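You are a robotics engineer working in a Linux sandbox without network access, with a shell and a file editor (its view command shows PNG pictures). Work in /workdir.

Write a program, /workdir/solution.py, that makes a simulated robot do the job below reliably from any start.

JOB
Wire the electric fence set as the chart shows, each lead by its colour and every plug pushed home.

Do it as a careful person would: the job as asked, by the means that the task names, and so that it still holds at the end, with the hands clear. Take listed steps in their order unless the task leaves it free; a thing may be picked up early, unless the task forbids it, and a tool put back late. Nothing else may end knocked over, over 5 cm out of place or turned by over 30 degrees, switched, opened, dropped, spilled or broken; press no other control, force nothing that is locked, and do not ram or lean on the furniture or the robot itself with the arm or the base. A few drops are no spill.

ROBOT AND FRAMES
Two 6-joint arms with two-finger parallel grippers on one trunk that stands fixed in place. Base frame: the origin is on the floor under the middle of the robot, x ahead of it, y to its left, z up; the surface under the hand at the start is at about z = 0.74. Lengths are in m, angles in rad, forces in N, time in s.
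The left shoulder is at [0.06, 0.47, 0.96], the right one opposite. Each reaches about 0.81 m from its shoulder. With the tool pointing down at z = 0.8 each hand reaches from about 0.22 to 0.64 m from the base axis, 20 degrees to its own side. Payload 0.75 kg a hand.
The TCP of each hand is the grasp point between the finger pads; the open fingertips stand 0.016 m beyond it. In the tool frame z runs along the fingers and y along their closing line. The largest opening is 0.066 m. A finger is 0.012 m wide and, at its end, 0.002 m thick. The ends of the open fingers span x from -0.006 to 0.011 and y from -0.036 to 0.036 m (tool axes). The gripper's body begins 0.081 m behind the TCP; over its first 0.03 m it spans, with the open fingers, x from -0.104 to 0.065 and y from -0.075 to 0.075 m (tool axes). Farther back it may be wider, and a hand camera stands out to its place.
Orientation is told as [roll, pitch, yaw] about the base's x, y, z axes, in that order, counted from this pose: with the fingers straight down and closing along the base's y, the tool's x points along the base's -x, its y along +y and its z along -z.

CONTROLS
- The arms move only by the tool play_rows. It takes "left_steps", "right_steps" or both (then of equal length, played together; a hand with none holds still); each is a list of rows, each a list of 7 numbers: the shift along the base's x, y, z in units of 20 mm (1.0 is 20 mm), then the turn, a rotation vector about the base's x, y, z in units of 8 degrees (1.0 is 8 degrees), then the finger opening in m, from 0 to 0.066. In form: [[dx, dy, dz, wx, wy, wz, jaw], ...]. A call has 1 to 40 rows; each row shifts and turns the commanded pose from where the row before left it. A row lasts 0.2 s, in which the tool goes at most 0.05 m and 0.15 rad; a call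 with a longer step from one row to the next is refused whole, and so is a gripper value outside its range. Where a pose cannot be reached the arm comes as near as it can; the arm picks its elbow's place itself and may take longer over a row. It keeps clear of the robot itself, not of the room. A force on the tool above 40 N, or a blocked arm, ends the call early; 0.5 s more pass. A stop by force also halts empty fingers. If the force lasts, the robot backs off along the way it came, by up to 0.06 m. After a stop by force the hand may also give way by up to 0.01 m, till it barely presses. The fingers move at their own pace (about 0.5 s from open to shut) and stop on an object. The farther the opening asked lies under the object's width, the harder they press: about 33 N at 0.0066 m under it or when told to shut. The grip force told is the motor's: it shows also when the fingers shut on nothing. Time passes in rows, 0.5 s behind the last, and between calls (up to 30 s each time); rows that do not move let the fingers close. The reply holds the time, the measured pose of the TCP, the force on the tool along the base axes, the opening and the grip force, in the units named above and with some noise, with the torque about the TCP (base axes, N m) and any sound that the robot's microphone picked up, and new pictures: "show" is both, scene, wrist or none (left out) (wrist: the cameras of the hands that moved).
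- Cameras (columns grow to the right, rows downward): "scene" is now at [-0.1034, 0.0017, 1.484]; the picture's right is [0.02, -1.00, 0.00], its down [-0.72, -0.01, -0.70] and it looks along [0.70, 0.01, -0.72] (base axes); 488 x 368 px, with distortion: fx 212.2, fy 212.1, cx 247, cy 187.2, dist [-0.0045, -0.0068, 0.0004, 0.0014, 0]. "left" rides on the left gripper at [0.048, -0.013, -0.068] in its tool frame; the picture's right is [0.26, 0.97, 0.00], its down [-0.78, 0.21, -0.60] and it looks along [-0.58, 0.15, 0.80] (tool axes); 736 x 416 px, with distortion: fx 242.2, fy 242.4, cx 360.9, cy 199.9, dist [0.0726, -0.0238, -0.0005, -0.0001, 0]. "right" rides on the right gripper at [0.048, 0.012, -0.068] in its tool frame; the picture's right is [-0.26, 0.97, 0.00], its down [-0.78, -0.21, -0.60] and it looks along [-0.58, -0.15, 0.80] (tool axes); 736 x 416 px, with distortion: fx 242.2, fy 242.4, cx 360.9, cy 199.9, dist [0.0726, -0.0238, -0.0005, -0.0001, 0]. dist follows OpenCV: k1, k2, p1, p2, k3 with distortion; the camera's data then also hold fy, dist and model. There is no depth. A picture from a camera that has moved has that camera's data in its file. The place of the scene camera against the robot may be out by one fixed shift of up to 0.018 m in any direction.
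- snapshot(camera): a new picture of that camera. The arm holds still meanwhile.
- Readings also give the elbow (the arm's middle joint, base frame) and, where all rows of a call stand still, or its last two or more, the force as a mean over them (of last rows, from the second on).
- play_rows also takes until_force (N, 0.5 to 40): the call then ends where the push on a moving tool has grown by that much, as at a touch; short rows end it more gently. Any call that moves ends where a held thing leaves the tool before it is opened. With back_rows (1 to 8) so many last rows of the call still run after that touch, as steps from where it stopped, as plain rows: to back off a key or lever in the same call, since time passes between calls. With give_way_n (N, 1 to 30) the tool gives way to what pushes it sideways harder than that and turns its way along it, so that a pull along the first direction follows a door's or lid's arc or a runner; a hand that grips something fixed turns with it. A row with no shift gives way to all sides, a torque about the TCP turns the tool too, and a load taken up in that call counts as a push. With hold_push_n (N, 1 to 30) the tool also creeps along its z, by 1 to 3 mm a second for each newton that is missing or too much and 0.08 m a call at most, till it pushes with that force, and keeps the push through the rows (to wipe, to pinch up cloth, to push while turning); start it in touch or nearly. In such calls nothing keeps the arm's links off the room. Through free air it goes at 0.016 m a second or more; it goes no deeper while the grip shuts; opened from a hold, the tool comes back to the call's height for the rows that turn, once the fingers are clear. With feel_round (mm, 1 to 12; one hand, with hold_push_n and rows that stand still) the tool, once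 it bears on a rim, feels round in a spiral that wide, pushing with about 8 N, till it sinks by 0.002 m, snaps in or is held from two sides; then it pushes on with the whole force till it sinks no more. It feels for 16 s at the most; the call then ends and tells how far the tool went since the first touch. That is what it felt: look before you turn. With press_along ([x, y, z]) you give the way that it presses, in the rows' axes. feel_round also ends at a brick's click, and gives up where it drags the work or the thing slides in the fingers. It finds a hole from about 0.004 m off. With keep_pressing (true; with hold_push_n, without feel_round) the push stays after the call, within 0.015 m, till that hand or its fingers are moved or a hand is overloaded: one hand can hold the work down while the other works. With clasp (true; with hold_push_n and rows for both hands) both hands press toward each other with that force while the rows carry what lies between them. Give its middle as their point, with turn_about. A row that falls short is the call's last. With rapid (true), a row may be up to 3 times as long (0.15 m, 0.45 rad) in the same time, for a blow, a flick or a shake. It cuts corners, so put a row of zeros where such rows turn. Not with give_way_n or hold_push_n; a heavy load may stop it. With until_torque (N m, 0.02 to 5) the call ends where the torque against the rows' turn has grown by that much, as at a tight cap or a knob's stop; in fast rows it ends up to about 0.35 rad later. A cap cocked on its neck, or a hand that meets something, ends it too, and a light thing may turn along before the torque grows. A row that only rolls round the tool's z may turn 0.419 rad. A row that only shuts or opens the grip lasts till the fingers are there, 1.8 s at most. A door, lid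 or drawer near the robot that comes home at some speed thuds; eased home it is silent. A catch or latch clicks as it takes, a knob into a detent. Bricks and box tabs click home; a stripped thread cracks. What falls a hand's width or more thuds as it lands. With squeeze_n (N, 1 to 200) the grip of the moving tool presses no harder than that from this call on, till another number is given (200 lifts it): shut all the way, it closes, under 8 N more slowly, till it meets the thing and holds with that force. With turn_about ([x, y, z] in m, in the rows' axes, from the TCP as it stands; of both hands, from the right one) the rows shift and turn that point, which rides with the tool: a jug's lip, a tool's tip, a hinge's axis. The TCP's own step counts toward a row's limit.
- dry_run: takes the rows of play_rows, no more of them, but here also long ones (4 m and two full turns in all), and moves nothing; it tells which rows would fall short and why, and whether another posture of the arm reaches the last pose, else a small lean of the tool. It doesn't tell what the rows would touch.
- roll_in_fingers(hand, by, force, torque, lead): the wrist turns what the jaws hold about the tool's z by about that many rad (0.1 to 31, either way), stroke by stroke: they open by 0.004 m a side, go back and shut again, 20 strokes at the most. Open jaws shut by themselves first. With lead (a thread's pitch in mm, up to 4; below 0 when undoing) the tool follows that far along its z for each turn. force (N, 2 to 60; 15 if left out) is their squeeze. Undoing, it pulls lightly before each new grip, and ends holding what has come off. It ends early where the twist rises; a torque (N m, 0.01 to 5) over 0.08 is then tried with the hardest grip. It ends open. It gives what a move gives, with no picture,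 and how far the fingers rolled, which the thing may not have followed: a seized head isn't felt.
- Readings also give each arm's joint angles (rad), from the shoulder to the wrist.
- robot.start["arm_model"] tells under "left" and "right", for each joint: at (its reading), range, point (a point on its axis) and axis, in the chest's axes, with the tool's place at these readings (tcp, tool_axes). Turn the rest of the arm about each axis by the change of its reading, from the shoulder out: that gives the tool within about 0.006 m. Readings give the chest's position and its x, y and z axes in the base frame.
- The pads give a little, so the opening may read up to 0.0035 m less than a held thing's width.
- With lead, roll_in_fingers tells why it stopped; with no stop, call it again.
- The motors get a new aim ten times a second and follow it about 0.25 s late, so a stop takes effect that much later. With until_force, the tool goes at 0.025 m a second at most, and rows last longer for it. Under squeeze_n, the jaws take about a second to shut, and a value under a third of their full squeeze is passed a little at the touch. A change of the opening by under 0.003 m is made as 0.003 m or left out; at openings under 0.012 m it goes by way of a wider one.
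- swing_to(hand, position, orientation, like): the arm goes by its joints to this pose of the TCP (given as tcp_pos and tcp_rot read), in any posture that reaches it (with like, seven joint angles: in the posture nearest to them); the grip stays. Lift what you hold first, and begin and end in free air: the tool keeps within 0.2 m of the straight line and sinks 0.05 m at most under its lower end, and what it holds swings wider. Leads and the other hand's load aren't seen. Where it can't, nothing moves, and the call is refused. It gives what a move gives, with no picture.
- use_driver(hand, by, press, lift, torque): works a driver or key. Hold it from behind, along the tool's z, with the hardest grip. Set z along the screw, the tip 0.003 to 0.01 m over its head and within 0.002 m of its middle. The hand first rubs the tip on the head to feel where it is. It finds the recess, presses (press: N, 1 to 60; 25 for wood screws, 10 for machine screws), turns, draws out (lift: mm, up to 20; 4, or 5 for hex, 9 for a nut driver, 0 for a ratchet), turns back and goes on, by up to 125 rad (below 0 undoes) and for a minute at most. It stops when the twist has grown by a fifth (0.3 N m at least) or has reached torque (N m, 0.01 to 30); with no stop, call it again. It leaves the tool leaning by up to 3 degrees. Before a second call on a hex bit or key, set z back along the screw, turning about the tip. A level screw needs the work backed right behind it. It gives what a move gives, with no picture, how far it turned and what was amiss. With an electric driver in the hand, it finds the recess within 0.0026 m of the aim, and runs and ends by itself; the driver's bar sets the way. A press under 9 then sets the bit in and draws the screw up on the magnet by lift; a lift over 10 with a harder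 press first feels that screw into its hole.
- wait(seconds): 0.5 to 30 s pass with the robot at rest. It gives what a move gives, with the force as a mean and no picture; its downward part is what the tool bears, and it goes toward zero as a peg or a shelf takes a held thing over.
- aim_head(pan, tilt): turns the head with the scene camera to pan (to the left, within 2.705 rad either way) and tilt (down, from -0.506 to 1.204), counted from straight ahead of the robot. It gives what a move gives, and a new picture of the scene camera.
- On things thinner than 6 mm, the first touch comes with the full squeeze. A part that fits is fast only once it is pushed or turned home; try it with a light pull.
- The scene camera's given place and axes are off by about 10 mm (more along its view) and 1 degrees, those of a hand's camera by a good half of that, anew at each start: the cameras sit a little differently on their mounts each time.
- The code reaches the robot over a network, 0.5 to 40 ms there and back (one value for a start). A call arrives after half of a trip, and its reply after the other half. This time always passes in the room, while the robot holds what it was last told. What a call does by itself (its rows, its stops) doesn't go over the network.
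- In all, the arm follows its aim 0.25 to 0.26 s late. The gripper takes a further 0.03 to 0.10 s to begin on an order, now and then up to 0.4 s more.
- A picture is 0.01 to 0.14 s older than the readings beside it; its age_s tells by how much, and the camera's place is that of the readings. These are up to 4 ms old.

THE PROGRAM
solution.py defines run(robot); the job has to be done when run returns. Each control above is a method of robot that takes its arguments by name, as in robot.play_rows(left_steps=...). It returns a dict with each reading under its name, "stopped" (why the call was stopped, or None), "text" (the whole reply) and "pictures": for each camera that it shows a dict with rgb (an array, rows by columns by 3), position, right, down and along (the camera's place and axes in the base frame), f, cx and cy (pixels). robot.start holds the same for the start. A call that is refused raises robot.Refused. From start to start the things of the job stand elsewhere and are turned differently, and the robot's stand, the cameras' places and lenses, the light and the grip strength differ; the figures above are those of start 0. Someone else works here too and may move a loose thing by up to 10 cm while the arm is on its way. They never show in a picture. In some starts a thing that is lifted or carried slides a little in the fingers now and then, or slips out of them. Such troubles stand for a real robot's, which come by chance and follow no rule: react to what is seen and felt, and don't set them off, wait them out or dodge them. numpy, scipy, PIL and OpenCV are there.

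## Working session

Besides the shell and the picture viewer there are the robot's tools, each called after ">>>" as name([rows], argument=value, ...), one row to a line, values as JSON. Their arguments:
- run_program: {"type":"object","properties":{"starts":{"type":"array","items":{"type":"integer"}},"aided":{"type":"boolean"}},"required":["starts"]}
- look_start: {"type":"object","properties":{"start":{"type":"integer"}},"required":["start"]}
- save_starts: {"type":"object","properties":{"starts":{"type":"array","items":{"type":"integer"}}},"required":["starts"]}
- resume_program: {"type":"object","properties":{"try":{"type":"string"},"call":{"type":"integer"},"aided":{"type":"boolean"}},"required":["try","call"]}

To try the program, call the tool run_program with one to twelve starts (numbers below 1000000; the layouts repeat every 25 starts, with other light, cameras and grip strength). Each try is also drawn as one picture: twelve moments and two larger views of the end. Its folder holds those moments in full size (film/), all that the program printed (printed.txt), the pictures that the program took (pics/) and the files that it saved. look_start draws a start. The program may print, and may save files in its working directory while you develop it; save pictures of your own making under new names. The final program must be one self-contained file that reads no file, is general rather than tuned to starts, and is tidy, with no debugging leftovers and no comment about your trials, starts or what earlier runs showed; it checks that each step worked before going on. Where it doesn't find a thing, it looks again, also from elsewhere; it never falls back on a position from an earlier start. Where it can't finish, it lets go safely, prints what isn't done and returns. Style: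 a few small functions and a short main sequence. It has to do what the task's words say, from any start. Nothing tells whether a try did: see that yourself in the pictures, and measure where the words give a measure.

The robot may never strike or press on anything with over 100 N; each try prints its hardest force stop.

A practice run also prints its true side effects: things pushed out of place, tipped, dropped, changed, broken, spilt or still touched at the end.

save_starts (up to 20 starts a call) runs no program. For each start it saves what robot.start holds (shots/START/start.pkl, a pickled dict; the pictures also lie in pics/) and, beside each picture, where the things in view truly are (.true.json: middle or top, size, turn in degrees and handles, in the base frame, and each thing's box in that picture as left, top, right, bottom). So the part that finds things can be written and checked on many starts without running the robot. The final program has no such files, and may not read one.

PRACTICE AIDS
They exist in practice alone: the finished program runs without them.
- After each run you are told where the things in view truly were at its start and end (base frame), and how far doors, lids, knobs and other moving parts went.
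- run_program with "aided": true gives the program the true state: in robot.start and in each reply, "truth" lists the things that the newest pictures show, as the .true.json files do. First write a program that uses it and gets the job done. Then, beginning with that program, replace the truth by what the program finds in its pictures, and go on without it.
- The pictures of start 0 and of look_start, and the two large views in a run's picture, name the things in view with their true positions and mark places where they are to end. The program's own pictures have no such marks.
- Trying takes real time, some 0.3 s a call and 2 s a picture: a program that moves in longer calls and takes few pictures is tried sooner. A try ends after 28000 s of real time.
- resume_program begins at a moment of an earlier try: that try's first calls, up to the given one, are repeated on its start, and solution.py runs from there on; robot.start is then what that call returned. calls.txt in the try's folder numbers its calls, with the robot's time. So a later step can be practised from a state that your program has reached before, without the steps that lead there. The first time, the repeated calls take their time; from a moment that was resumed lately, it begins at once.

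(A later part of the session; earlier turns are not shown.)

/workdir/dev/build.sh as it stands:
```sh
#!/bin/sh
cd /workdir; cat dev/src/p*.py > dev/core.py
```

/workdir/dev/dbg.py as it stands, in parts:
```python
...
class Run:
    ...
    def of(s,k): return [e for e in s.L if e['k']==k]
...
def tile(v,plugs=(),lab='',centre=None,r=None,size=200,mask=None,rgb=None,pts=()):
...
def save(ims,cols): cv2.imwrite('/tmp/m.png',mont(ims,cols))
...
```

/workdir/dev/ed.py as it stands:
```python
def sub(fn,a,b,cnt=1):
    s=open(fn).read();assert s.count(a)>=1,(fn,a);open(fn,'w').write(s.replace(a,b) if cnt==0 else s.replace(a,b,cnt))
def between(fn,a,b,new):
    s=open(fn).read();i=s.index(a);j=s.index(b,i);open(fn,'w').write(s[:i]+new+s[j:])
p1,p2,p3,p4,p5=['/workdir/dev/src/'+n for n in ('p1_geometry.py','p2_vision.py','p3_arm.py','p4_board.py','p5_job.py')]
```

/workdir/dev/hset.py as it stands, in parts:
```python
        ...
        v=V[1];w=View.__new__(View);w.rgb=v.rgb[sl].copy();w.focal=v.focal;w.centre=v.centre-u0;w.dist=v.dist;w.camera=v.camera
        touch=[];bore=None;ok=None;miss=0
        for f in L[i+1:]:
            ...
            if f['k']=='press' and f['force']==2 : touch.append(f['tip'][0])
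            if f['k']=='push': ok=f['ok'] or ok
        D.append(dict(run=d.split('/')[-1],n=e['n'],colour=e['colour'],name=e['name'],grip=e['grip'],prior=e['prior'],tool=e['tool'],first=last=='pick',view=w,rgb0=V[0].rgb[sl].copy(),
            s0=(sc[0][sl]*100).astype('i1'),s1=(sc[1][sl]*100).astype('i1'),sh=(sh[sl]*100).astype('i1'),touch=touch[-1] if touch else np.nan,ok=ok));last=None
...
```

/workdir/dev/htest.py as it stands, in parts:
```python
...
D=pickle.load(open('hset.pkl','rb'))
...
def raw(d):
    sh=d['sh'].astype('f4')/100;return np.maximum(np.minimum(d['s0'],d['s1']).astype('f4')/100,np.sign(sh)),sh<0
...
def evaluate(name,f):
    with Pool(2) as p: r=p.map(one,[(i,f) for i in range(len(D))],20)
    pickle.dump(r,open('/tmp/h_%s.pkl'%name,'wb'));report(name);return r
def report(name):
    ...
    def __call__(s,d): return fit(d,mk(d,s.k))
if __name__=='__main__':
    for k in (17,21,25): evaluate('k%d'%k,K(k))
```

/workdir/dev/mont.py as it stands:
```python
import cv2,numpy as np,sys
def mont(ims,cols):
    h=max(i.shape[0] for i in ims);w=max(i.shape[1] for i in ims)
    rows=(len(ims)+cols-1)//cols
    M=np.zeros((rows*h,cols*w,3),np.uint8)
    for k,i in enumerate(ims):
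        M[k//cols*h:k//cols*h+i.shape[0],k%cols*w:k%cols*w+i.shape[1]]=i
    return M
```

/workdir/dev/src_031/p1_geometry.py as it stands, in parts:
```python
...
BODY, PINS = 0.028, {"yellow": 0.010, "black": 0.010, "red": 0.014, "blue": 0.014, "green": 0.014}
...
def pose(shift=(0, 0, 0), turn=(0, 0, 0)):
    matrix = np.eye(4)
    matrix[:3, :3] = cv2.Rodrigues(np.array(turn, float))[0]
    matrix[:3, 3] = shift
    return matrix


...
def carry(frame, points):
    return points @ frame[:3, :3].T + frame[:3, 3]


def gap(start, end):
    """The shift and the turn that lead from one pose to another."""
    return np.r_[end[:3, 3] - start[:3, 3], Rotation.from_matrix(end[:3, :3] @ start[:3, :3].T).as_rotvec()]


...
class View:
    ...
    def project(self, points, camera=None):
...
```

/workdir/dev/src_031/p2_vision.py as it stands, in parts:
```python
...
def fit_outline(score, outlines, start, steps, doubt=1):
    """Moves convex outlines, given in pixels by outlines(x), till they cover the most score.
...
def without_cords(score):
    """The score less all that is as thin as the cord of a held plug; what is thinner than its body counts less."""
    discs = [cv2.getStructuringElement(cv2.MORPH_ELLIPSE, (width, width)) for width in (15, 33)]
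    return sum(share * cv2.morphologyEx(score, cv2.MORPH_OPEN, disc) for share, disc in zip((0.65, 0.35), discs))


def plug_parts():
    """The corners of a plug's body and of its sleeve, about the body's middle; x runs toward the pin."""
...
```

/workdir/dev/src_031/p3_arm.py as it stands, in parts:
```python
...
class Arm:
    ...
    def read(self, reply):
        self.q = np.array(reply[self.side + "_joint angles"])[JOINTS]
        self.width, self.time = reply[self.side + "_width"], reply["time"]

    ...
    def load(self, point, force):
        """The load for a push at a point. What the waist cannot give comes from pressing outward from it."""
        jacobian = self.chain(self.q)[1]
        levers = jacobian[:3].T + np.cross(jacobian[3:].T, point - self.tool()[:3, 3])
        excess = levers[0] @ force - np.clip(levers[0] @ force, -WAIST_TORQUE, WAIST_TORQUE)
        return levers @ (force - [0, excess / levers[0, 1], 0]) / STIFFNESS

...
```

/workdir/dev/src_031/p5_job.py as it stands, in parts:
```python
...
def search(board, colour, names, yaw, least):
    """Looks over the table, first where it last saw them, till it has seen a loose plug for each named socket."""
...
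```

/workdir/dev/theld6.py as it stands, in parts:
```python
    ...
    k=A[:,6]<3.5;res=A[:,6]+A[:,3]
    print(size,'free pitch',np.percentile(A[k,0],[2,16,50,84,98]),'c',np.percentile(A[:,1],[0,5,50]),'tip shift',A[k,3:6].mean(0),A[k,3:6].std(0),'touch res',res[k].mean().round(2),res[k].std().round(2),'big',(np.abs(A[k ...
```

```bash
cd /workdir; python3 - <<'E'
import re,glob
for f in sorted(glob.glob('runs/031_*/log.txt')):
    L=open(f).read().split('\n')
    for i,l in enumerate(L):
        m=re.search(r'(\w+ \w+) \[(\S+) (\S+) (\S+)\] (\d+) r(\S+) touch.* 2:(\S+) \[',l)
        if m and int(m[5])>38:
            out=[]
            for k in L[i+1:i+25]:
                if ' touch ' in k or 'UNSOUND' in k or re.search(r'\| *\d* *(yellow|black|red|blue|green) \(',k) or re.match(r'\d+\|\d+ (yellow|black|red|blue|green) \(',k): break
                if 'MISS' in k: out.append('M')
                elif 'OK' in k: out.append('OK '+(re.search(r'bore \[.*?\]',k) or [''])[0])
                elif 'stuck' in k: out.append('stuck '+(re.search(r'bore \[.*?\]',k) or [''])[0])
                elif 'lead:' in k: out.append(k.split('lead:')[1][:28])
            print(f[14:17],l.split('|')[0],m[1],m[2],m[3],m[4],'tilt',m[5],'touch',m[7],'->',' '.join(out))
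E
grep -h UNSOUND runs/031_*/log.txt | cut -c1-70
```

```text
226 189 panel OUT -8.9 -1.3 8.8 tilt 48 touch 6.1 -> M M M M M
226 974 tester FENCE -11.2 0.3 7.7 tilt 49 touch 10.9 -> M stuck bore [0.4 -2.1] OK 
228 375 energizer POWER -8.5 -0.5 11.0 tilt 45 touch 8.1 -> stuck bore [-0.1 -1.1] OK 
230 342 energizer POWER -9.2 -0.9 7.8 tilt 43 touch 2.6 -> OK bore [1.4 -2.0]
230 661 tester FENCE -10.2 0.2 9.8 tilt 46 touch 4.4 -> M stuck bore [0.8 -1.3] stuck  OK 
234 194 panel OUT -9.4 -0.6 10.2 tilt 47 touch 6.8 -> M M M M OK bore [-0.0 -2.2]
243 282 panel OUT -9.5 -0.8 12.5 tilt 48 touch 4.9 -> M M M M M
243 1260 tester FENCE -10.8 0.3 9.4 tilt 42 touch 4.8 -> M stuck bore [-0.9 -1.1] stuck  OK 
246 640 energizer POWER -9.0 -0.5 9.7 tilt 47 touch 3.5 -> stuck bore [0.7 -0.9] OK 
246 904 arrester OUT -9.2 -0.1 11.0 tilt 41 touch 1.5 -> M M M stuck bore [-0.6 0.7] stuck  OK 
247 820 energizer POWER -7.2 -1.1 11.0 tilt 51 touch 8.2 -> M M M M stuck bore [0.6 0.5] stuck  OK 
249 189 panel OUT -9.0 -1.2 10.1 tilt 45 touch 5.4 -> M stuck bore [0.3 -0.7] OK 
249 649 energizer POWER -9.0 -1.0 10.0 tilt 46 touch 8.2 -> M M M M stuck bore [1.7 0.8] OK 
261|439    UNSOUND panel OUT [-15.3 -0.6 2.6] 49
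915|1418    UNSOUND tester FENCE [-12.5 0.6 10.5] 42
322|518    UNSOUND energizer POWER [-8.4 -0.2 9.9] 21
67|145    UNSOUND battery CHARGE [0.6 0.2 14.8] 15
167|296    UNSOUND panel OUT [-13.2 -0.6 7.1] 54
346|581    UNSOUND panel OUT [7.9 -1.9 14.2] 32
399|664    UNSOUND panel OUT [2.9 -0.9 18.8] 50
561|948    UNSOUND panel OUT [-7.8 -1.3 10.5] 55
1197|1876    UNSOUND tester FENCE [-12.4 0.6 10.7] 33
1336|2084    UNSOUND energizer GROUND [1.7 0.9 19.3] 13
851|1311    UNSOUND arrester OUT [4.9 -0.0 15.9] 30
495|767    UNSOUND energizer POWER [7.2 -1.7 14.8] 53
600|937    UNSOUND energizer POWER [-12.4 -0.7 7.8] 48
627|973    UNSOUND energizer POWER [-16.3 -1.0 4.7] 30
649|1001    UNSOUND energizer POWER [-13.2 -0.6 7.3] 35
720|1116    UNSOUND energizer POWER [-13.6 -1.1 8.4] 44
748|1154    UNSOUND energizer POWER [-18.2 -0.9 -0.2] 45
389|624    UNSOUND energizer POWER [-12.1 -0.9 10.7] 32
487|778    UNSOUND energizer POWER [-13.1 -1.1 9.0] 43
512|812    UNSOUND energizer POWER [8.4 -0.6 15.2] 30
536|843    UNSOUND energizer POWER [13.9 -4.6 17.2] 49
```

```bash
cd /workdir/dev; python3 - <<'E'
from dbg import *
ims=[]
for s,ns in ((226,(189,974)),(228,(375,)),(230,(342,661)),(234,(194,)),(243,(282,)),(246,(640,904)),(247,(820,)),(249,(189,649))):
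    R=Run('031_start%d'%s)
    for n in ns:
        e=[h for h in R.of('held') if h['n']<n][-1];v=R.V[e['view']];c=v.project(carry(e['tool'],np.array([.008,0,.008])))
        ims.append(tile(v,[e['tool']@np.linalg.inv(e['grip'])],'%d %d x%.0f t%.0f'%(s,n,e['grip'][0,3]*1e3,np.degrees(np.arcsin(e['grip'][0,2]))),c,50,size=330))
save(ims,4)
E
```

```text
(no output)
```

View /tmp/m.png

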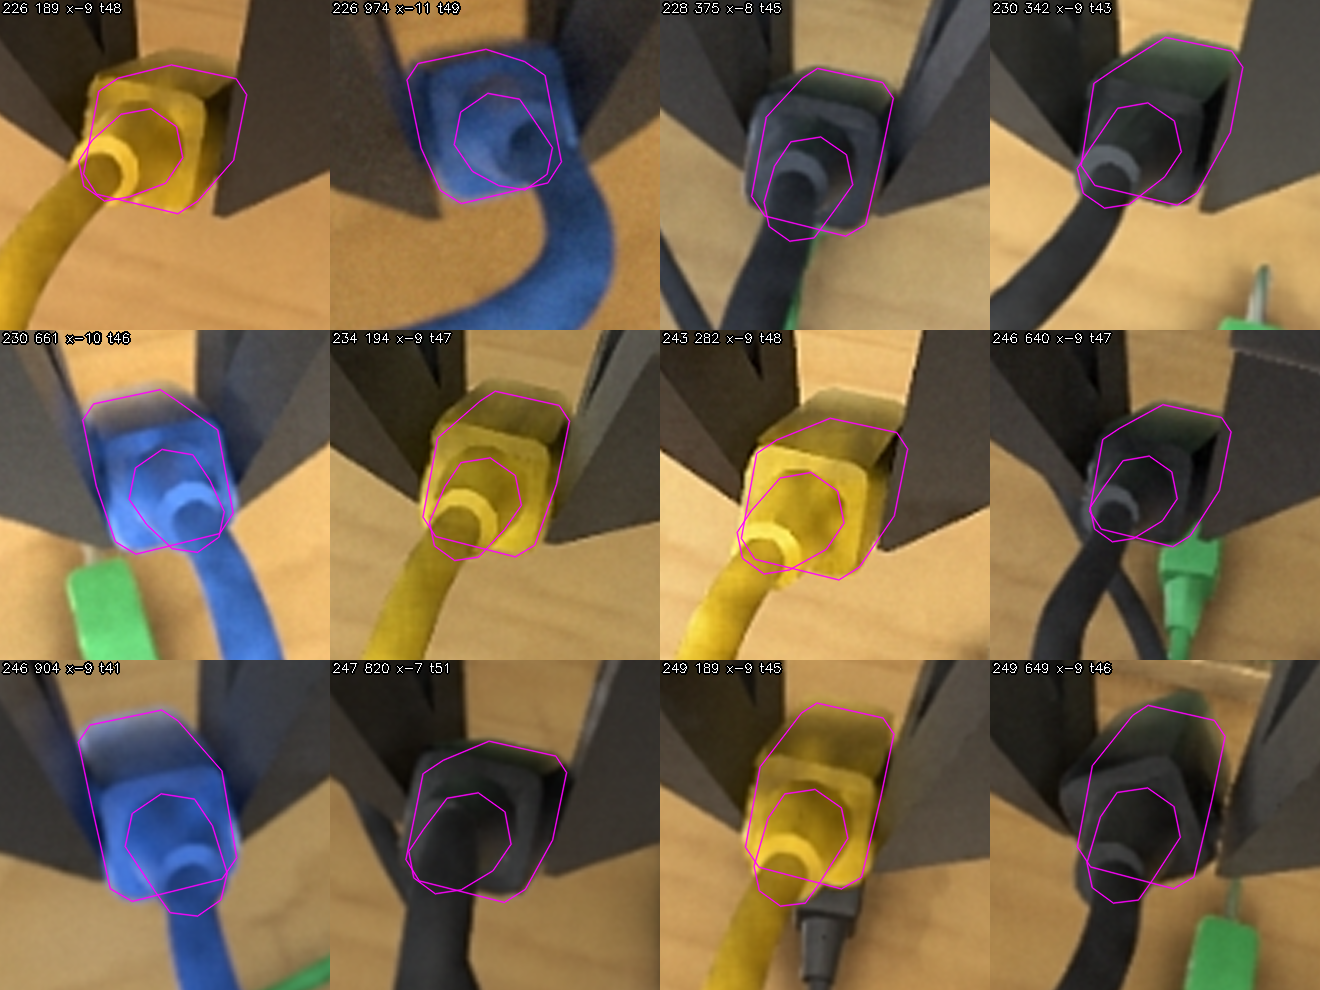

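```bash
cd /workdir/dev; python3 - <<'E'
from ed import *
sub('hset.py',"touch=[];bore=None;ok=None;miss=0","touch=[];true=None;ok=None;s0=None")
sub('hset.py',"            if f['k']=='push'","""            if f['k']=='press' and s0 is None: s0=f['socket']@pose([0,0,.011])
            if f['k']=='press' and f['force']>=4 and f['tip'][0]>.0035 and true is None:
                b=carry(np.linalg.inv(s0)@f['socket'],f['tip']);true=carry(np.linalg.inv(f['hold']),-b*[0,1,1])
            if f['k']=='push'""")
sub('hset.py',"ok=ok))","ok=ok,true=true,cam=(np.linalg.inv(e['tool'])@v.camera)[:3,3]))")
sub('hset.py',"rgb0=V[0].rgb[sl].copy(),","")
E
python3 hset.py; cat > h4.py <<'E'
from htest import *
def fitp(view,score,guess,steps,doubt,pivot):
    parts,free=plug_parts(),np.eye(6)[np.flatnonzero(steps)]
    place=lambda x:guess@pose(pivot)@pose(*np.split(x@free,2))@pose(-pivot)
    x,c=fit_outline(score,lambda x:[view.project(carry(place(x),p)) for p in parts],np.zeros(len(free)),free@steps,doubt);return place(x),c
class F:
    def __init__(s,h=0,x=0,n=2,lo=-.08,hi=.165): s.p=np.array([x,0,h]);s.n=n;s.lo,s.hi=lo,hi
    def __call__(s,d):
        r,m=raw(d);score=without_cords(r)*m
        tool=d['tool'];plug=expected=tool@np.linalg.inv(d['prior']);v=d['view']
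        for _ in range(s.n): plug,c=fitp(v,score,plug,[0.003,0.0007,0.0015,0,0.12,0],15,s.p)
        free=gap(np.eye(4),np.linalg.inv(expected)@plug)[4];gf=np.linalg.inv(plug)@tool
        plug,c2=fitp(v,score,expected,[0.003,0.0007,0.0015,0,0.03,0],15,s.p)
        return gf,np.linalg.inv(plug)@tool,np.degrees(free),c
def err(d,g,k=.6):
    hold=pose([-BODY/2-PINS[d['colour']],0,0])@g;e=carry(hold,d['true']);sight=[-.02,0,0]-carry(hold,d['cam'])
    return np.r_[e,e[1:]-k*e[0]*sight[1:]/sight[0]]*1e3
def rep(name,lo=-4.6,hi=9.5):
    r=pickle.load(open('/tmp/h_%s.pkl'%name,'rb'));I=[i for i,d in enumerate(D) if d['ok'] and d['true'] is not None]
    fr=np.array([r[i][2] for i in I]);np.set_printoptions(precision=1)
    print(name,'free pitch',np.percentile(fr,[5,16,50,84,95]))
    for a,b in ((-30,-2),(-2,5),(5,7),(7,9.5),(9.5,14),(14,40)):
        J=[i for i,f in zip(I,fr) if a<=f<b]
        if not J: continue
        E=[np.array([err(D[i],r[i][j]) for i in J]) for j in (0,1)]
        print('  %3d..%2d n%3d free mean'%(a,b,len(J)),E[0].mean(0),'sd',E[0].std(0)[[0,3,4]],'| tight',E[1].mean(0),'sd',E[1].std(0)[[0,3,4]])
def ev(name,f):
    with Pool(2) as p: r=p.map(one,[(i,f) for i in range(len(D))],20)
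    pickle.dump(r,open('/tmp/h_%s.pkl'%name,'wb'));rep(name)
if __name__=='__main__':
    ev('p0',F());ev('p13',F(.013,-.006));ev('p22',F(.022,-.006))
E
time python3 h4.py
```

```text
968
p0 free pitch [-0.   1.3  2.8  4.8  8.1]
  -30..-2 n 13 free mean [-3.1  0.   2.6 -0.   1.5] sd [2.1 0.8 2.2] | tight [-3.  -0.   3.5 -0.1  2.6] sd [2.5 0.7 2.3]
   -2.. 5 n705 free mean [-1.5 -0.1  1.8 -0.1  1.4] sd [1.  0.7 1.9] | tight [-1.8 -0.   1.2 -0.   0.6] sd [1.1 0.7 1.9]
    5.. 7 n 62 free mean [-1.6  0.2  2.9  0.2  2.5] sd [1.2 0.6 2.3] | tight [-2.4  0.3  1.3  0.2  0.5] sd [1.2 0.7 2.2]
    7.. 9 n 27 free mean [-2.1  0.1  1.8  0.1  1.3] sd [1.5 0.5 2.2] | tight [-3.6  0.2 -0.5  0.2 -1.6] sd [1.6 0.6 2. ]
    9..14 n 16 free mean [-3.5  0.3  2.4  0.1  1.8] sd [2.7 0.8 2.4] | tight [-6.3  0.4 -0.4  0.2 -2.2] sd [2.8 0.7 2.6]
   14..40 n 12 free mean [-6.3 -0.4  3.  -0.3  2.1] sd [2.4 0.6 2.5] | tight [-7.3 -0.2 -0.7  0.1 -3.1] sd [1.8 0.7 2.4]
p13 free pitch [-0.   1.4  2.8  4.8  8.1]
  -30..-2 n 12 free mean [-3.2  0.2  2.3  0.1  1.2] sd [2.5 0.7 2.7] | tight [-2.9  0.2  3.2  0.1  2.3] sd [2.7 0.7 2.6]
   -2.. 5 n704 free mean [-1.5 -0.1  1.8 -0.1  1.4] sd [1.  0.7 1.9] | tight [-1.8 -0.1  1.2 -0.   0.7] sd [1.1 0.7 1.9]
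    5.. 7 n 62 free mean [-1.7  0.2  3.2  0.2  2.7] sd [1.2 0.7 2.3] | tight [-2.4  0.3  1.5  0.2  0.8] sd [1.3 0.7 2.2]
    7.. 9 n 30 free mean [-2.1  0.2  2.1  0.1  1.6] sd [1.4 0.5 2.3] | tight [-3.6  0.3 -0.1  0.2 -1.2] sd [1.8 0.5 2.2]
    9..14 n 14 free mean [-3.9  0.3  2.7  0.2  2. ] sd [2.8 0.8 2.3] | tight [-6.4  0.4 -0.2  0.2 -2. ] sd [2.9 0.8 2.2]
   14..40 n 13 free mean [-5.9 -0.5  2.6 -0.3  1.8] sd [2.6 0.7 2.7] | tight [-7.2 -0.2 -1.1  0.  -3.4] sd [1.8 0.7 2.7]
p22 free pitch [-0.   1.3  2.8  4.9  8. ]
  -30..-2 n 12 free mean [-3.6 -0.1  2.2 -0.1  0.9] sd [2.6 0.8 2.4] | tight [-3.2 -0.   3.1 -0.1  2.1] sd [2.7 0.8 2.5]
   -2.. 5 n698 free mean [-1.4 -0.1  1.8 -0.1  1.4] sd [1.  0.7 1.9] | tight [-1.7 -0.   1.2 -0.   0.7] sd [1.1 0.7 1.9]
    5.. 7 n 66 free mean [-1.4  0.2  3.   0.1  2.7] sd [1.4 0.7 2.3] | tight [-2.3  0.2  1.5  0.2  0.8] sd [1.4 0.7 2.2]
    7.. 9 n 29 free mean [-1.8  0.1  1.9  0.1  1.5] sd [1.1 0.5 2.2] | tight [-3.3  0.3 -0.2  0.2 -1.2] sd [1.2 0.6 2.2]
    9..14 n 17 free mean [-3.   0.1  2.   0.   1.4] sd [2.3 0.9 1.8] | tight [-5.9  0.3 -0.7  0.1 -2.4] sd [2.9 0.8 1.7]
   14..40 n 13 free mean [-5.2 -0.2  3.  -0.1  2.3] sd [2.9 0.5 2.9] | tight [-7.2  0.1 -0.5  0.2 -2.8] sd [2.1 0.6 3.3]
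real	3m13.025s
user	6m10.322s
sys	0m1.602s
```

```bash
cd /workdir; ls dev dev/src; sh dev/build.sh; wc -l dev/core.py; awk 'length>120' dev/core.py
```

```text
dev:
__pycache__
arm.py
ba.pkl
ba.py
ba2.py
brief.sh
build.sh
calheld.py
core.py
dbg.py
det.pkl
det.py
ed.py
ekf.py
exp1.py
fing.pkl
fingfit.py
geo.py
h2.py
h3.py
h4.py
hset.pkl
hset.py
hshow.py
htest.py
kin.py
lin.pkl
mont.py
ortho.png
ortho.py
plot.py
r12.pkl
rb.py
replay12.py
ring.py
sfm.pkl
sfm.py
show.py
solution_wrap.py
src
src_015
src_017
src_020
src_021
src_024
src_026
src_027
src_028
src_029
src_030
src_031
survey.pkl
tblack.py
tblack2.py
tfind.py
tfind2.py
tfree.py
tfree2.py
theld.py
theld2.py
theld3.py
theld4.py
theld5.py
theld6.py
thover.py
tik.py
tinsp.py
tips.py
tk.py
tk2.py
tmove.py
tp2.py
tp3.py
tpitch.py
tplan.py
tplug.py
tpush.py
tstat.py
tsurvey.py
vis.py
wrap.py

dev/src:
p1_geometry.py
p2_vision.py
p3_arm.py
p4_board.py
p5_job.py
1066 dev/core.py
```

```bash
cd /workdir; sed -n 1,380p dev/core.py
```

```text
"""Wires the electric fence set: each lead's two plugs go into the sockets that the chart names."""
import contextlib
import itertools

import cv2
import numpy as np
from scipy.optimize import minimize
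from scipy.spatial.transform import Rotation

# The sockets from left to right, with their places along the row of devices.
SOCKETS = {"panel OUT": 0.370, "battery CHARGE": 0.240, "battery LOAD": 0.170, "energizer POWER": 0.060,
           "energizer GROUND": 0.0, "energizer FENCE": -0.060, "arrester IN": -0.165, "arrester OUT": -0.225,
           "tester FENCE": -0.330, "tester GROUND": -0.390}
CHART = {"yellow": ("panel OUT", "battery CHARGE"), "black": ("battery LOAD", "energizer POWER"),
         "red": ("energizer FENCE", "arrester IN"), "blue": ("arrester OUT", "tester FENCE"),
         "green": ("energizer GROUND", "tester GROUND")}
PLUG_Z, SOCKET_Z = 0.746, 0.792
BODY, PINS = 0.028, {"yellow": 0.010, "black": 0.010, "red": 0.014, "blue": 0.014, "green": 0.014}
WOOD = np.array([200.0, 165.0, 115.0])
DOWN = np.diag([-1.0, 1.0, -1.0, 1.0])
JOINTS = [0, 1, 3, 4, 5, 6]
OPEN, NARROW, SNUG, HELD, SHUT = 0.066, 0.026, 0.022, 0.012, 0.002
# A finger's outline near its end, in the tool frame, y counted outward from its pad.
FINGER = np.array([[-0.0104, 0, -0.034], [-0.0017, 0, 0.016], [0.009, 0, 0.016], [0.018, 0.025, -0.034]])
ROW = np.array([0.02] * 3 + [np.radians(8)] * 3)
TRAVEL_Z = 0.875
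GRIP_Z = 0.013
TIME_LIMIT = 8000
# For each joint: its limits, how far it sags and sticks behind its aim (rad), and its stiffness (N m per rad).
LOWEST, HIGHEST = np.array([-0.8, -1.5, 0.4, -3.0, 0.1, -3.02]), np.array([2.2, 1.2, 2.9, 3.0, 2.17, 3.02])
SAG, FRICTION = np.array([0, -16, -7, 0, 0, 0]) / 1000, np.array([2.7, 12, 7.5, 4.5, 3.5, 3.5]) / 1000
STIFFNESS, WAIST_TORQUE = np.array([43, 265, 227, 78, 37, 10.4]), 4.7
SWAY = np.array([[0, 0, 0], [0, 1.5, 2], [0, 1.5, -2], [0, -1.5, 2], [0, -1.5, -2], [0, 0, 0]])


class Trouble(Exception):
    """A step did not work."""


# ---------------------------------------------------------------- geometry

def pose(shift=(0, 0, 0), turn=(0, 0, 0)):
    matrix = np.eye(4)
    matrix[:3, :3] = cv2.Rodrigues(np.array(turn, float))[0]
    matrix[:3, 3] = shift
    return matrix


HOVER = pose([-0.018, 0, -0.059])


def carry(frame, points):
    return points @ frame[:3, :3].T + frame[:3, 3]


def gap(start, end):
    """The shift and the turn that lead from one pose to another."""
    return np.r_[end[:3, 3] - start[:3, 3], Rotation.from_matrix(end[:3, :3] @ start[:3, :3].T).as_rotvec()]


def distance(start, end):
    return np.linalg.norm(end[:3, 3] - start[:3, 3])


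def leaning(tilt, roll=0.0):
    """The tool's orientation with its fingers tilted forward, then rolled about the forward axis."""
    return pose(turn=[np.radians(roll), 0, 0]) @ pose(turn=[0, -np.radians(tilt), 0]) @ DOWN


def plane(xs, ys, zs):
    return np.stack(np.meshgrid(xs, ys, zs, indexing="ij"), -1).squeeze()


class View:
    """A picture and the pose of its camera."""

    def __init__(self, picture):
        self.rgb = picture["rgb"]
        self.focal = np.array([picture["f"], picture["fy"]])
        self.centre = np.array([picture["cx"], picture["cy"]])
        self.dist = picture["dist"]
        axes = np.transpose([picture["right"], picture["down"], picture["along"]])
        self.camera = pose(picture["position"], Rotation.from_matrix(axes).as_rotvec())

    def project(self, points, camera=None):
        camera = self.camera if camera is None else camera
        local = (points - camera[:3, 3]) @ camera[:3, :3]
        depth = np.maximum(local[..., 2], np.hypot(local[..., 0], local[..., 1]) / 2 + 1e-9)
        a, b = local[..., 0] / depth, local[..., 1] / depth
        k1, k2, p1, p2, k3 = self.dist
        r = a * a + b * b
        gain = 1 + r * (k1 + r * (k2 + r * k3))
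        bent = [a * gain + 2 * p1 * a * b + p2 * (r + 2 * a * a), b * gain + 2 * p2 * a * b + p1 * (r + 2 * b * b)]
        return np.stack(bent, -1) * self.focal + self.centre

    def sample(self, image, points):
        return cv2.remap(image, self.project(points).astype("f4"), None, cv2.INTER_LINEAR)


# ---------------------------------------------------------------- seeing

def peaks(score, least, spacing):
    return np.argwhere((score > least) & (score == cv2.dilate(score, np.ones((spacing, spacing)))))


def fit_outline(score, outlines, start, steps, doubt=1):
    """Moves convex outlines, given in pixels by outlines(x), till they cover the most score.

    Returns x and by how much the score inside stands out from that around them (2 at best)."""
    corners = np.concatenate(outlines(start))
    size = np.clip(np.ptp(corners, axis=0), 0, 400).astype(int) + 80
    low = corners.min(0).astype(int) - 40
    patch = cv2.resize(cv2.warpAffine(score, np.c_[np.eye(2), -low], size.tolist()), None, fx=3, fy=3)

    def cover(z):
        mask = np.zeros(patch.shape, np.uint8)
        for points in outlines(start + z * steps):
            cv2.fillConvexPoly(mask, cv2.convexHull((((points - low) * 3 + 1) * 16).astype("i4")), 1, shift=4)
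        return mask

    def loss(z):
        mask = cover(z)
        return doubt * z @ z - cv2.mean(patch, mask)[0] * cv2.countNonZero(mask) / 9

    z = np.zeros(len(start))
    for stride in (1.0, -0.4):
        simplex = z + stride * np.eye(len(z) + 1, len(z), -1)
        z = minimize(loss, z, method="Nelder-Mead", options=dict(initial_simplex=simplex, xatol=0.02, fatol=1)).x
    mask = cover(z)
    away = cv2.distanceTransform(1 - mask, cv2.DIST_L2, 3) / np.sqrt(mask.sum() + 1)
    halo = ((away > 0.05) & (away < 0.22)).astype(np.uint8)
    return start + z * steps, cv2.mean(patch, mask)[0] - cv2.mean(patch, halo)[0]


def finger_shadow(views):
    """Positive where all the pictures are dark, as they are on the fingers."""
    red = np.max([view.rgb[..., 0] for view in views], 0).astype("f4")
    return np.clip((0.62 * np.percentile(red, 85) - red) / 30, -1, 1).astype("f4")


def fit_mount(view, mount, shadow):
    """Shifts the camera's place on the gripper till the open fingertips are where the pictures show them."""
    fingers = [(FINGER + [0, OPEN / 2, 0]) * [1, side, 1] for side in (1, -1)]
    for reach in (70, 45):
        window = np.zeros_like(shadow)
        for finger in fingers:
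            cv2.circle(window, view.project(finger[1:3].mean(0), mount).astype(int), reach, 1, -1)
        shift, _ = fit_outline(shadow * window, lambda x: [view.project(f, pose(x) @ mount) for f in fingers],
                               np.zeros(3), 0.006)
        mount = pose(shift) @ mount
    return mount


def find_rings(view, board, scales):
    """The pixels at which the bright ring of a socket shows."""
    step = 0.0006
    x, y, z = carry(np.linalg.inv(board), view.camera[:3, 3])
    away = np.hypot(x, z)
    face = carry(board, plane(0, y + np.arange(-1.5 * away, 1.5 * away, step), np.arange(-0.07, 0.07, step)))
    grey = view.sample(np.sqrt(view.rgb.mean(2) + 5), face)
    best = np.zeros_like(grey)
    for scale, size in itertools.product(scales, (0.00275, 0.00375)):
        radius = np.hypot(*np.mgrid[-22:23, -22:23]) * step / scale
        disc = (radius < 0.0085) / np.sum(radius < 0.0085)
        ring = np.exp(-0.5 * ((radius - size) / np.hypot(0.0005, 0.85 * away / view.focal[0] / scale)) ** 2)
        ring -= np.sum(ring * disc)
        mean = cv2.filter2D(grey, -1, disc)
        spread = np.sqrt(np.abs(cv2.filter2D(grey * grey, -1, disc) - mean * mean) + 0.01)
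        match = cv2.filter2D(grey, -1, ring * disc) / spread / np.sqrt(np.sum(ring * ring * disc))
        best = np.maximum(best, match * (spread < 0.2 * mean))
    rings = []
    for i, j in peaks(best[2:-2, 2:-2], 0.78, 15):
        weight = np.maximum(best[i:i + 5, j:j + 5] - 0.75 * best[i + 2, j + 2], 0)
        rings.append(view.project(np.tensordot(weight / weight.sum(), face[i:i + 5, j:j + 5], 2)))
    return rings


def colour_score(view, colour):
    """From 1 where a pixel has the colour to -1 where it has not, judged against the table's wood."""
    some = view.rgb.reshape(-1, 3)[::23].astype(float)
    wood = some[(some[:, 0] > 1.3 * some[:, 2]) & (some[:, 0] > 1.05 * some[:, 1]) & (some[:, 0] > 110)]
    wood = np.median(wood, 0) if len(wood) > 200 else WOOD
    r, g, b = cv2.split(cv2.GaussianBlur(((view.rgb + 5.0) / (wood + 5)).astype("f4"), (0, 0), 0.6))
    redder, bluer = np.log(r / g), np.log(b / g)
    margins = {"yellow": [-bluer - 2 * redder - 0.3, 2 * (redder + 0.38), g - 0.3],
               "black": [1.5 * (0.52 - r + 0.25 * bluer), 0.4 - abs(redder + 0.1), 0.55 - abs(bluer - 0.22),
                         np.maximum(bluer - redder - 0.08, 3 * (0.25 - r)).clip(-0.07)],
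               "red": [redder - 0.35],
               "blue": [bluer - 0.68, -redder - 0.25],
               "green": [-redder - 0.42, 0.3 - bluer],
               "grey": [np.maximum(np.maximum(bluer, -redder) - 0.27, 1.5 * (0.42 - r))]}
    return np.clip(np.min(margins[colour], 0) / 0.15, -1, 1)


def without_cords(score):
    """The score less all that is as thin as the cord of a held plug; what is thinner than its body counts less."""
    discs = [cv2.getStructuringElement(cv2.MORPH_ELLIPSE, (width, width)) for width in (15, 33)]
    return sum(share * cv2.morphologyEx(score, cv2.MORPH_OPEN, disc) for share, disc in zip((0.65, 0.35), discs))


def plug_parts():
    """The corners of a plug's body and of its sleeve, about the body's middle; x runs toward the pin."""
    signs = np.array(list(itertools.product((-1, 1), repeat=3)))
    body = [signs * ([BODY / 2, 0.0063, 0.0063] - 0.0018 * (1 - keep)) for keep in np.eye(3)]
    circle = np.c_[np.zeros(8), np.cos(np.arange(8) * np.pi / 4), np.sin(np.arange(8) * np.pi / 4)]
    sleeve = [circle * radius - [BODY / 2 + back, 0, 0] for back, radius in ((0, 0.0042), (0.011, 0.003))]
    return np.concatenate(body), np.concatenate(sleeve)


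def fit_plug(view, score, guess, steps, doubt=1):
    """The plug's pose near a guess, and how well it stands out; steps tells how free each shift and turn is."""
    parts, free = plug_parts(), np.eye(6)[np.flatnonzero(steps)]

    def place(x):
        return guess @ pose(*np.split(x @ free, 2))

    x, contrast = fit_outline(score, lambda x: [view.project(carry(place(x), part)) for part in parts],
                              np.zeros(len(free)), free @ steps, doubt)
    return place(x), contrast


def find_plugs(view, colour, board, shadow, least=1.1):
    """The poses of the plugs of a colour that lie on the table in plain view, the clearest first."""
    plain = (cv2.dilate(shadow, np.ones((5, 5))) < 0).astype("f4")
    score = colour_score(view, colour) * plain
    table = carry(board, plane(np.arange(-0.36, -0.018, 0.001), np.arange(-0.56, 0.56, 0.001), PLUG_Z - SOCKET_Z))
    flat = view.sample(score + 1, table) - 1
    thick = cv2.blur(flat, (9, 9)) + 0.5 * cv2.blur(flat, (19, 19)) - 0.5 * np.maximum(cv2.blur(flat, (61, 61)), -0.4)
    spine = plane(np.arange(-0.02, 0.021, 0.002), [-0.002, 0.002], 0)
    tail = plane(np.arange(-0.04, -0.029, 0.002), np.arange(-0.008, 0.009, 0.001), -0.001)
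    found = []
    spots = sorted(map(tuple, peaks(thick, 0.8, 21)), key=lambda spot: -thick[spot])
    for spot in distinct([pose(table[spot]) for spot in spots[:400]])[:6]:
        frames = [spot @ pose(turn=[0, 0, yaw]) for yaw in np.arange(12) * np.pi / 12]
        along = max(frames, key=lambda frame: view.sample(score, carry(frame, spine)).sum())
        guesses = [along @ pose(turn=[0, 0, yaw]) @ pose([ahead, 0, 0]) for yaw in (0, np.pi) for ahead in (0, 0.006)]
        fits = [fit_plug(view, score, guess, [0.004, 0.003, 0, 0, 0, 0.2]) for guess in guesses]
        plug, contrast = max(fits, key=lambda fit: fit[1] + 0.2 * view.sample(score, carry(fit[0], tail)).max(1).mean())
        in_front = (np.linalg.inv(board) @ plug)[0, 3] < -0.015
        if contrast > least and in_front and view.sample(plain, carry(plug, spine * 1.4)).mean() > 0.9:
            found.append((contrast, plug))
    return distinct([plug for _, plug in sorted(found, key=lambda fit: -fit[0])])


def follow_cord(view, colour, spot, shadow):
    """Poses along a stretch of cord, first those clear of other cords and far from the devices; and its end."""
    scores = {name: colour_score(view, name) * (shadow < 0) for name in CHART}
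    own, others = scores.pop(colour) + 1, np.max(list(scores.values()), 0).clip(0)
    ahead = plane(np.arange(-0.02, -0.001, 0.002), [-0.0005, 0.0005], 0)
    around = plane(np.arange(-0.02, 0.021, 0.001), np.arange(-0.016, 0.017, 0.001), 0)
    spots = []
    for _ in range(8):
        turns = [spot @ pose(turn=[0, 0, turn]) for turn in np.radians(sorted(range(-40, 41, 4), key=abs))]
        spot = max(turns, key=lambda turn: view.sample(own, carry(turn, ahead)).sum()) @ pose([-0.01, 0, 0])
        if view.sample(own, carry(spot, ahead + [0.011, 0, 0])).mean() > 1.2:
            spots.append(spot)
    end = spots[-1] if spots else spot
    return sorted(spots, key=lambda spot: view.sample(others, carry(spot, around)).mean() + spot[0, 3]), end


def distinct(plugs):
    return [plug for n, plug in enumerate(plugs) if all(distance(plug, other) > 0.013 for other in plugs[:n])]


def locate_board(view):
    """Roughly where the energizer's middle socket is, from the green and the yellow box in the scene picture."""
    xs, ys = np.arange(0.35, 0.8, 0.004), np.arange(-0.7, 0.5, 0.004)
    points = plane(xs, ys, 0.81)
    green, yellow = [view.sample(colour_score(view, colour) + 1, points) for colour in ("green", "yellow")]
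    green, yellow = cv2.blur(green, (47, 25)), np.roll(cv2.blur(yellow, (31, 23)), 90, 1)
    both = cv2.GaussianBlur(green * yellow, (0, 0), 3)
    return points[np.unravel_index(both.argmax(), both.shape)][:2] - [0.06, 0] if both.max() > 0.3 else None


# ---------------------------------------------------------------- the arms

class Arm:
    """One arm. Its poses are true ones: the readings, mended by the errors that the pictures have shown."""

    def __init__(self, robot, side):
        model, chest = robot.start["arm_model"][side], np.array(robot.start["chest position"])
        self.robot, self.side, self.sign = robot, side, 1 if side == "left" else -1
        self.zero, self.axes = np.array(model["at"])[JOINTS], np.array(model["axis"])[JOINTS]
        self.pivots = np.array(model["point"])[JOINTS] + chest
        self.rest = pose(model["tcp"] + chest, Rotation.from_matrix(np.transpose(model["tool_axes"])).as_rotvec())
        self.read(robot.start)
        self.command, self.jaw, self.error, self.heard = self.rest, OPEN, np.zeros(15), ""
        self.sag, self.friction, self.shadows = SAG.copy(), FRICTION.copy(), {}
        self.told_mount = np.linalg.inv(self.chain(self.q)[0]) @ View(robot.start["pictures"][side]).camera
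        self.mount = self.told_mount

    def read(self, reply):
        self.q = np.array(reply[self.side + "_joint angles"])[JOINTS]
        self.width, self.time = reply[self.side + "_width"], reply["time"]

    def call(self, control, **arguments):
        try:
            reply = getattr(self.robot, control)(**arguments)
        except self.robot.Refused as refusal:
            raise Trouble(refusal) from None
        self.read(reply)
        self.heard += str(reply.get("heard", ""))
        return reply

    def chain(self, q):
        """The tool's pose and its Jacobian by the arm's model."""
        frame, axes, pivots = np.eye(4), [], []
        for axis, pivot, angle in zip(self.axes, self.pivots, q - self.zero):
            axes.append(frame[:3, :3] @ axis)
            pivots.append(carry(frame, pivot))
            frame = frame @ pose(pivot, axis * angle) @ pose(-pivot)
        frame = frame @ self.rest
        return frame, np.r_[np.cross(axes, frame[:3, 3] - pivots).T, np.transpose(axes)]

    def tool(self, q=None, error=None):
        q, error = self.q if q is None else q, self.error if error is None else error
        return pose(error[6:9]) @ self.chain(q + error[:6])[0] @ pose(error[9:12], error[12:])

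    def look(self):
        """A new picture with its camera's true pose; the told pose is finer than the joint readings."""
        view = View(self.robot.snapshot(camera=self.side)["pictures"][self.side])
        frame, jacobian = self.chain(self.q)
        miss = gap(frame, view.camera @ np.linalg.inv(self.told_mount))
        view.q = self.q + np.linalg.solve(jacobian.T @ jacobian + 1e-4 * np.eye(6), jacobian.T @ miss)
        view.camera = self.tool(view.q) @ self.mount
        return view

    def solve(self, target, spare=0.0):
        """The joint angles for a pose, or None where they come too near their limits."""
        x, y, _ = carry(target, np.array([0, 0, -0.2])) - self.pivots[0]
        q = np.array([-self.sign * np.arctan2(y, x), 0.5, 1.4, 0, 1.0, 0])
        q[5] = self.sign * gap(self.tool(q), target)[5]
        for _ in range(40):
            miss, jacobian = gap(self.tool(q), target), self.chain(q + self.error[:6])[1]
            step = np.linalg.solve(jacobian.T @ jacobian + 1e-5 * np.eye(6), jacobian.T @ miss)
            q += step / max(1, 2 * np.abs(step).max())
            if q[4] + self.error[4] < 0:
                q[3:] = q[3] + np.pi, -q[4] - 2 * self.error[4], q[5] + np.pi
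            if np.abs(miss).max() < 2e-5:
                q = (q + np.pi) % (2 * np.pi) - np.pi
                return q if np.all((q > LOWEST + spare) & (q < HIGHEST - spare)) else None
        return None

    def reaches(self, *targets):
        return all(self.solve(target, 0.04) is not None for target in targets)

    def goal(self, target):
        q = self.solve(target)
        if q is None:
            raise Trouble("a pose is out of reach")
        return q

    def path(self, goal, stride):
        """Joint angles that take the fingers straight to a goal while the wrist turns evenly."""
        start, end = self.tool()[:3, 3], self.tool(goal)[:3, 3]
        count = int(max(np.linalg.norm(end - start) / stride, np.abs(goal - self.q).sum() / 0.13)) + 1
        way = np.linspace(self.q, goal, count + 1)
        for q, point in zip(way, np.linspace(start, end, count + 1)):
            for _ in range(3):
                q[:3] += np.linalg.solve(self.chain(q)[1][:3, :3], point - self.tool(q)[:3, 3])
        return way

    def play(self, aims):
        frames, rows = [self.command] + [self.chain(aim)[0] for aim in aims], []
        for shift in itertools.starmap(gap, zip(frames, frames[1:])):
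            parts = int(max(np.linalg.norm(shift[:3]) / 0.048, np.linalg.norm(shift[3:]) / 0.145)) + 1
            rows += [[*(shift / parts / ROW).tolist(), self.jaw]] * parts
        for first in range(0, len(rows), 40):
            reply = self.call("play_rows", **{self.side + "_steps": rows[first:first + 40]})
            if reply["stopped"] or "out of reach" in reply["text"]:
                self.command = self.chain(self.q + SAG)[0]
                raise Trouble(reply["stopped"] or "a pose is out of reach")
        self.command = frames[-1]

    def go(self, goal, stride, load=None):
        """Goes to joint angles, aiming past the joints' sag and friction.

        In free air it learns these; in touch it takes a load to add to the aims."""
        way = self.path(goal, stride)
        heading = np.sign(np.diff(way, axis=0)) * (np.ptp(way, axis=0) > 0.001)
```

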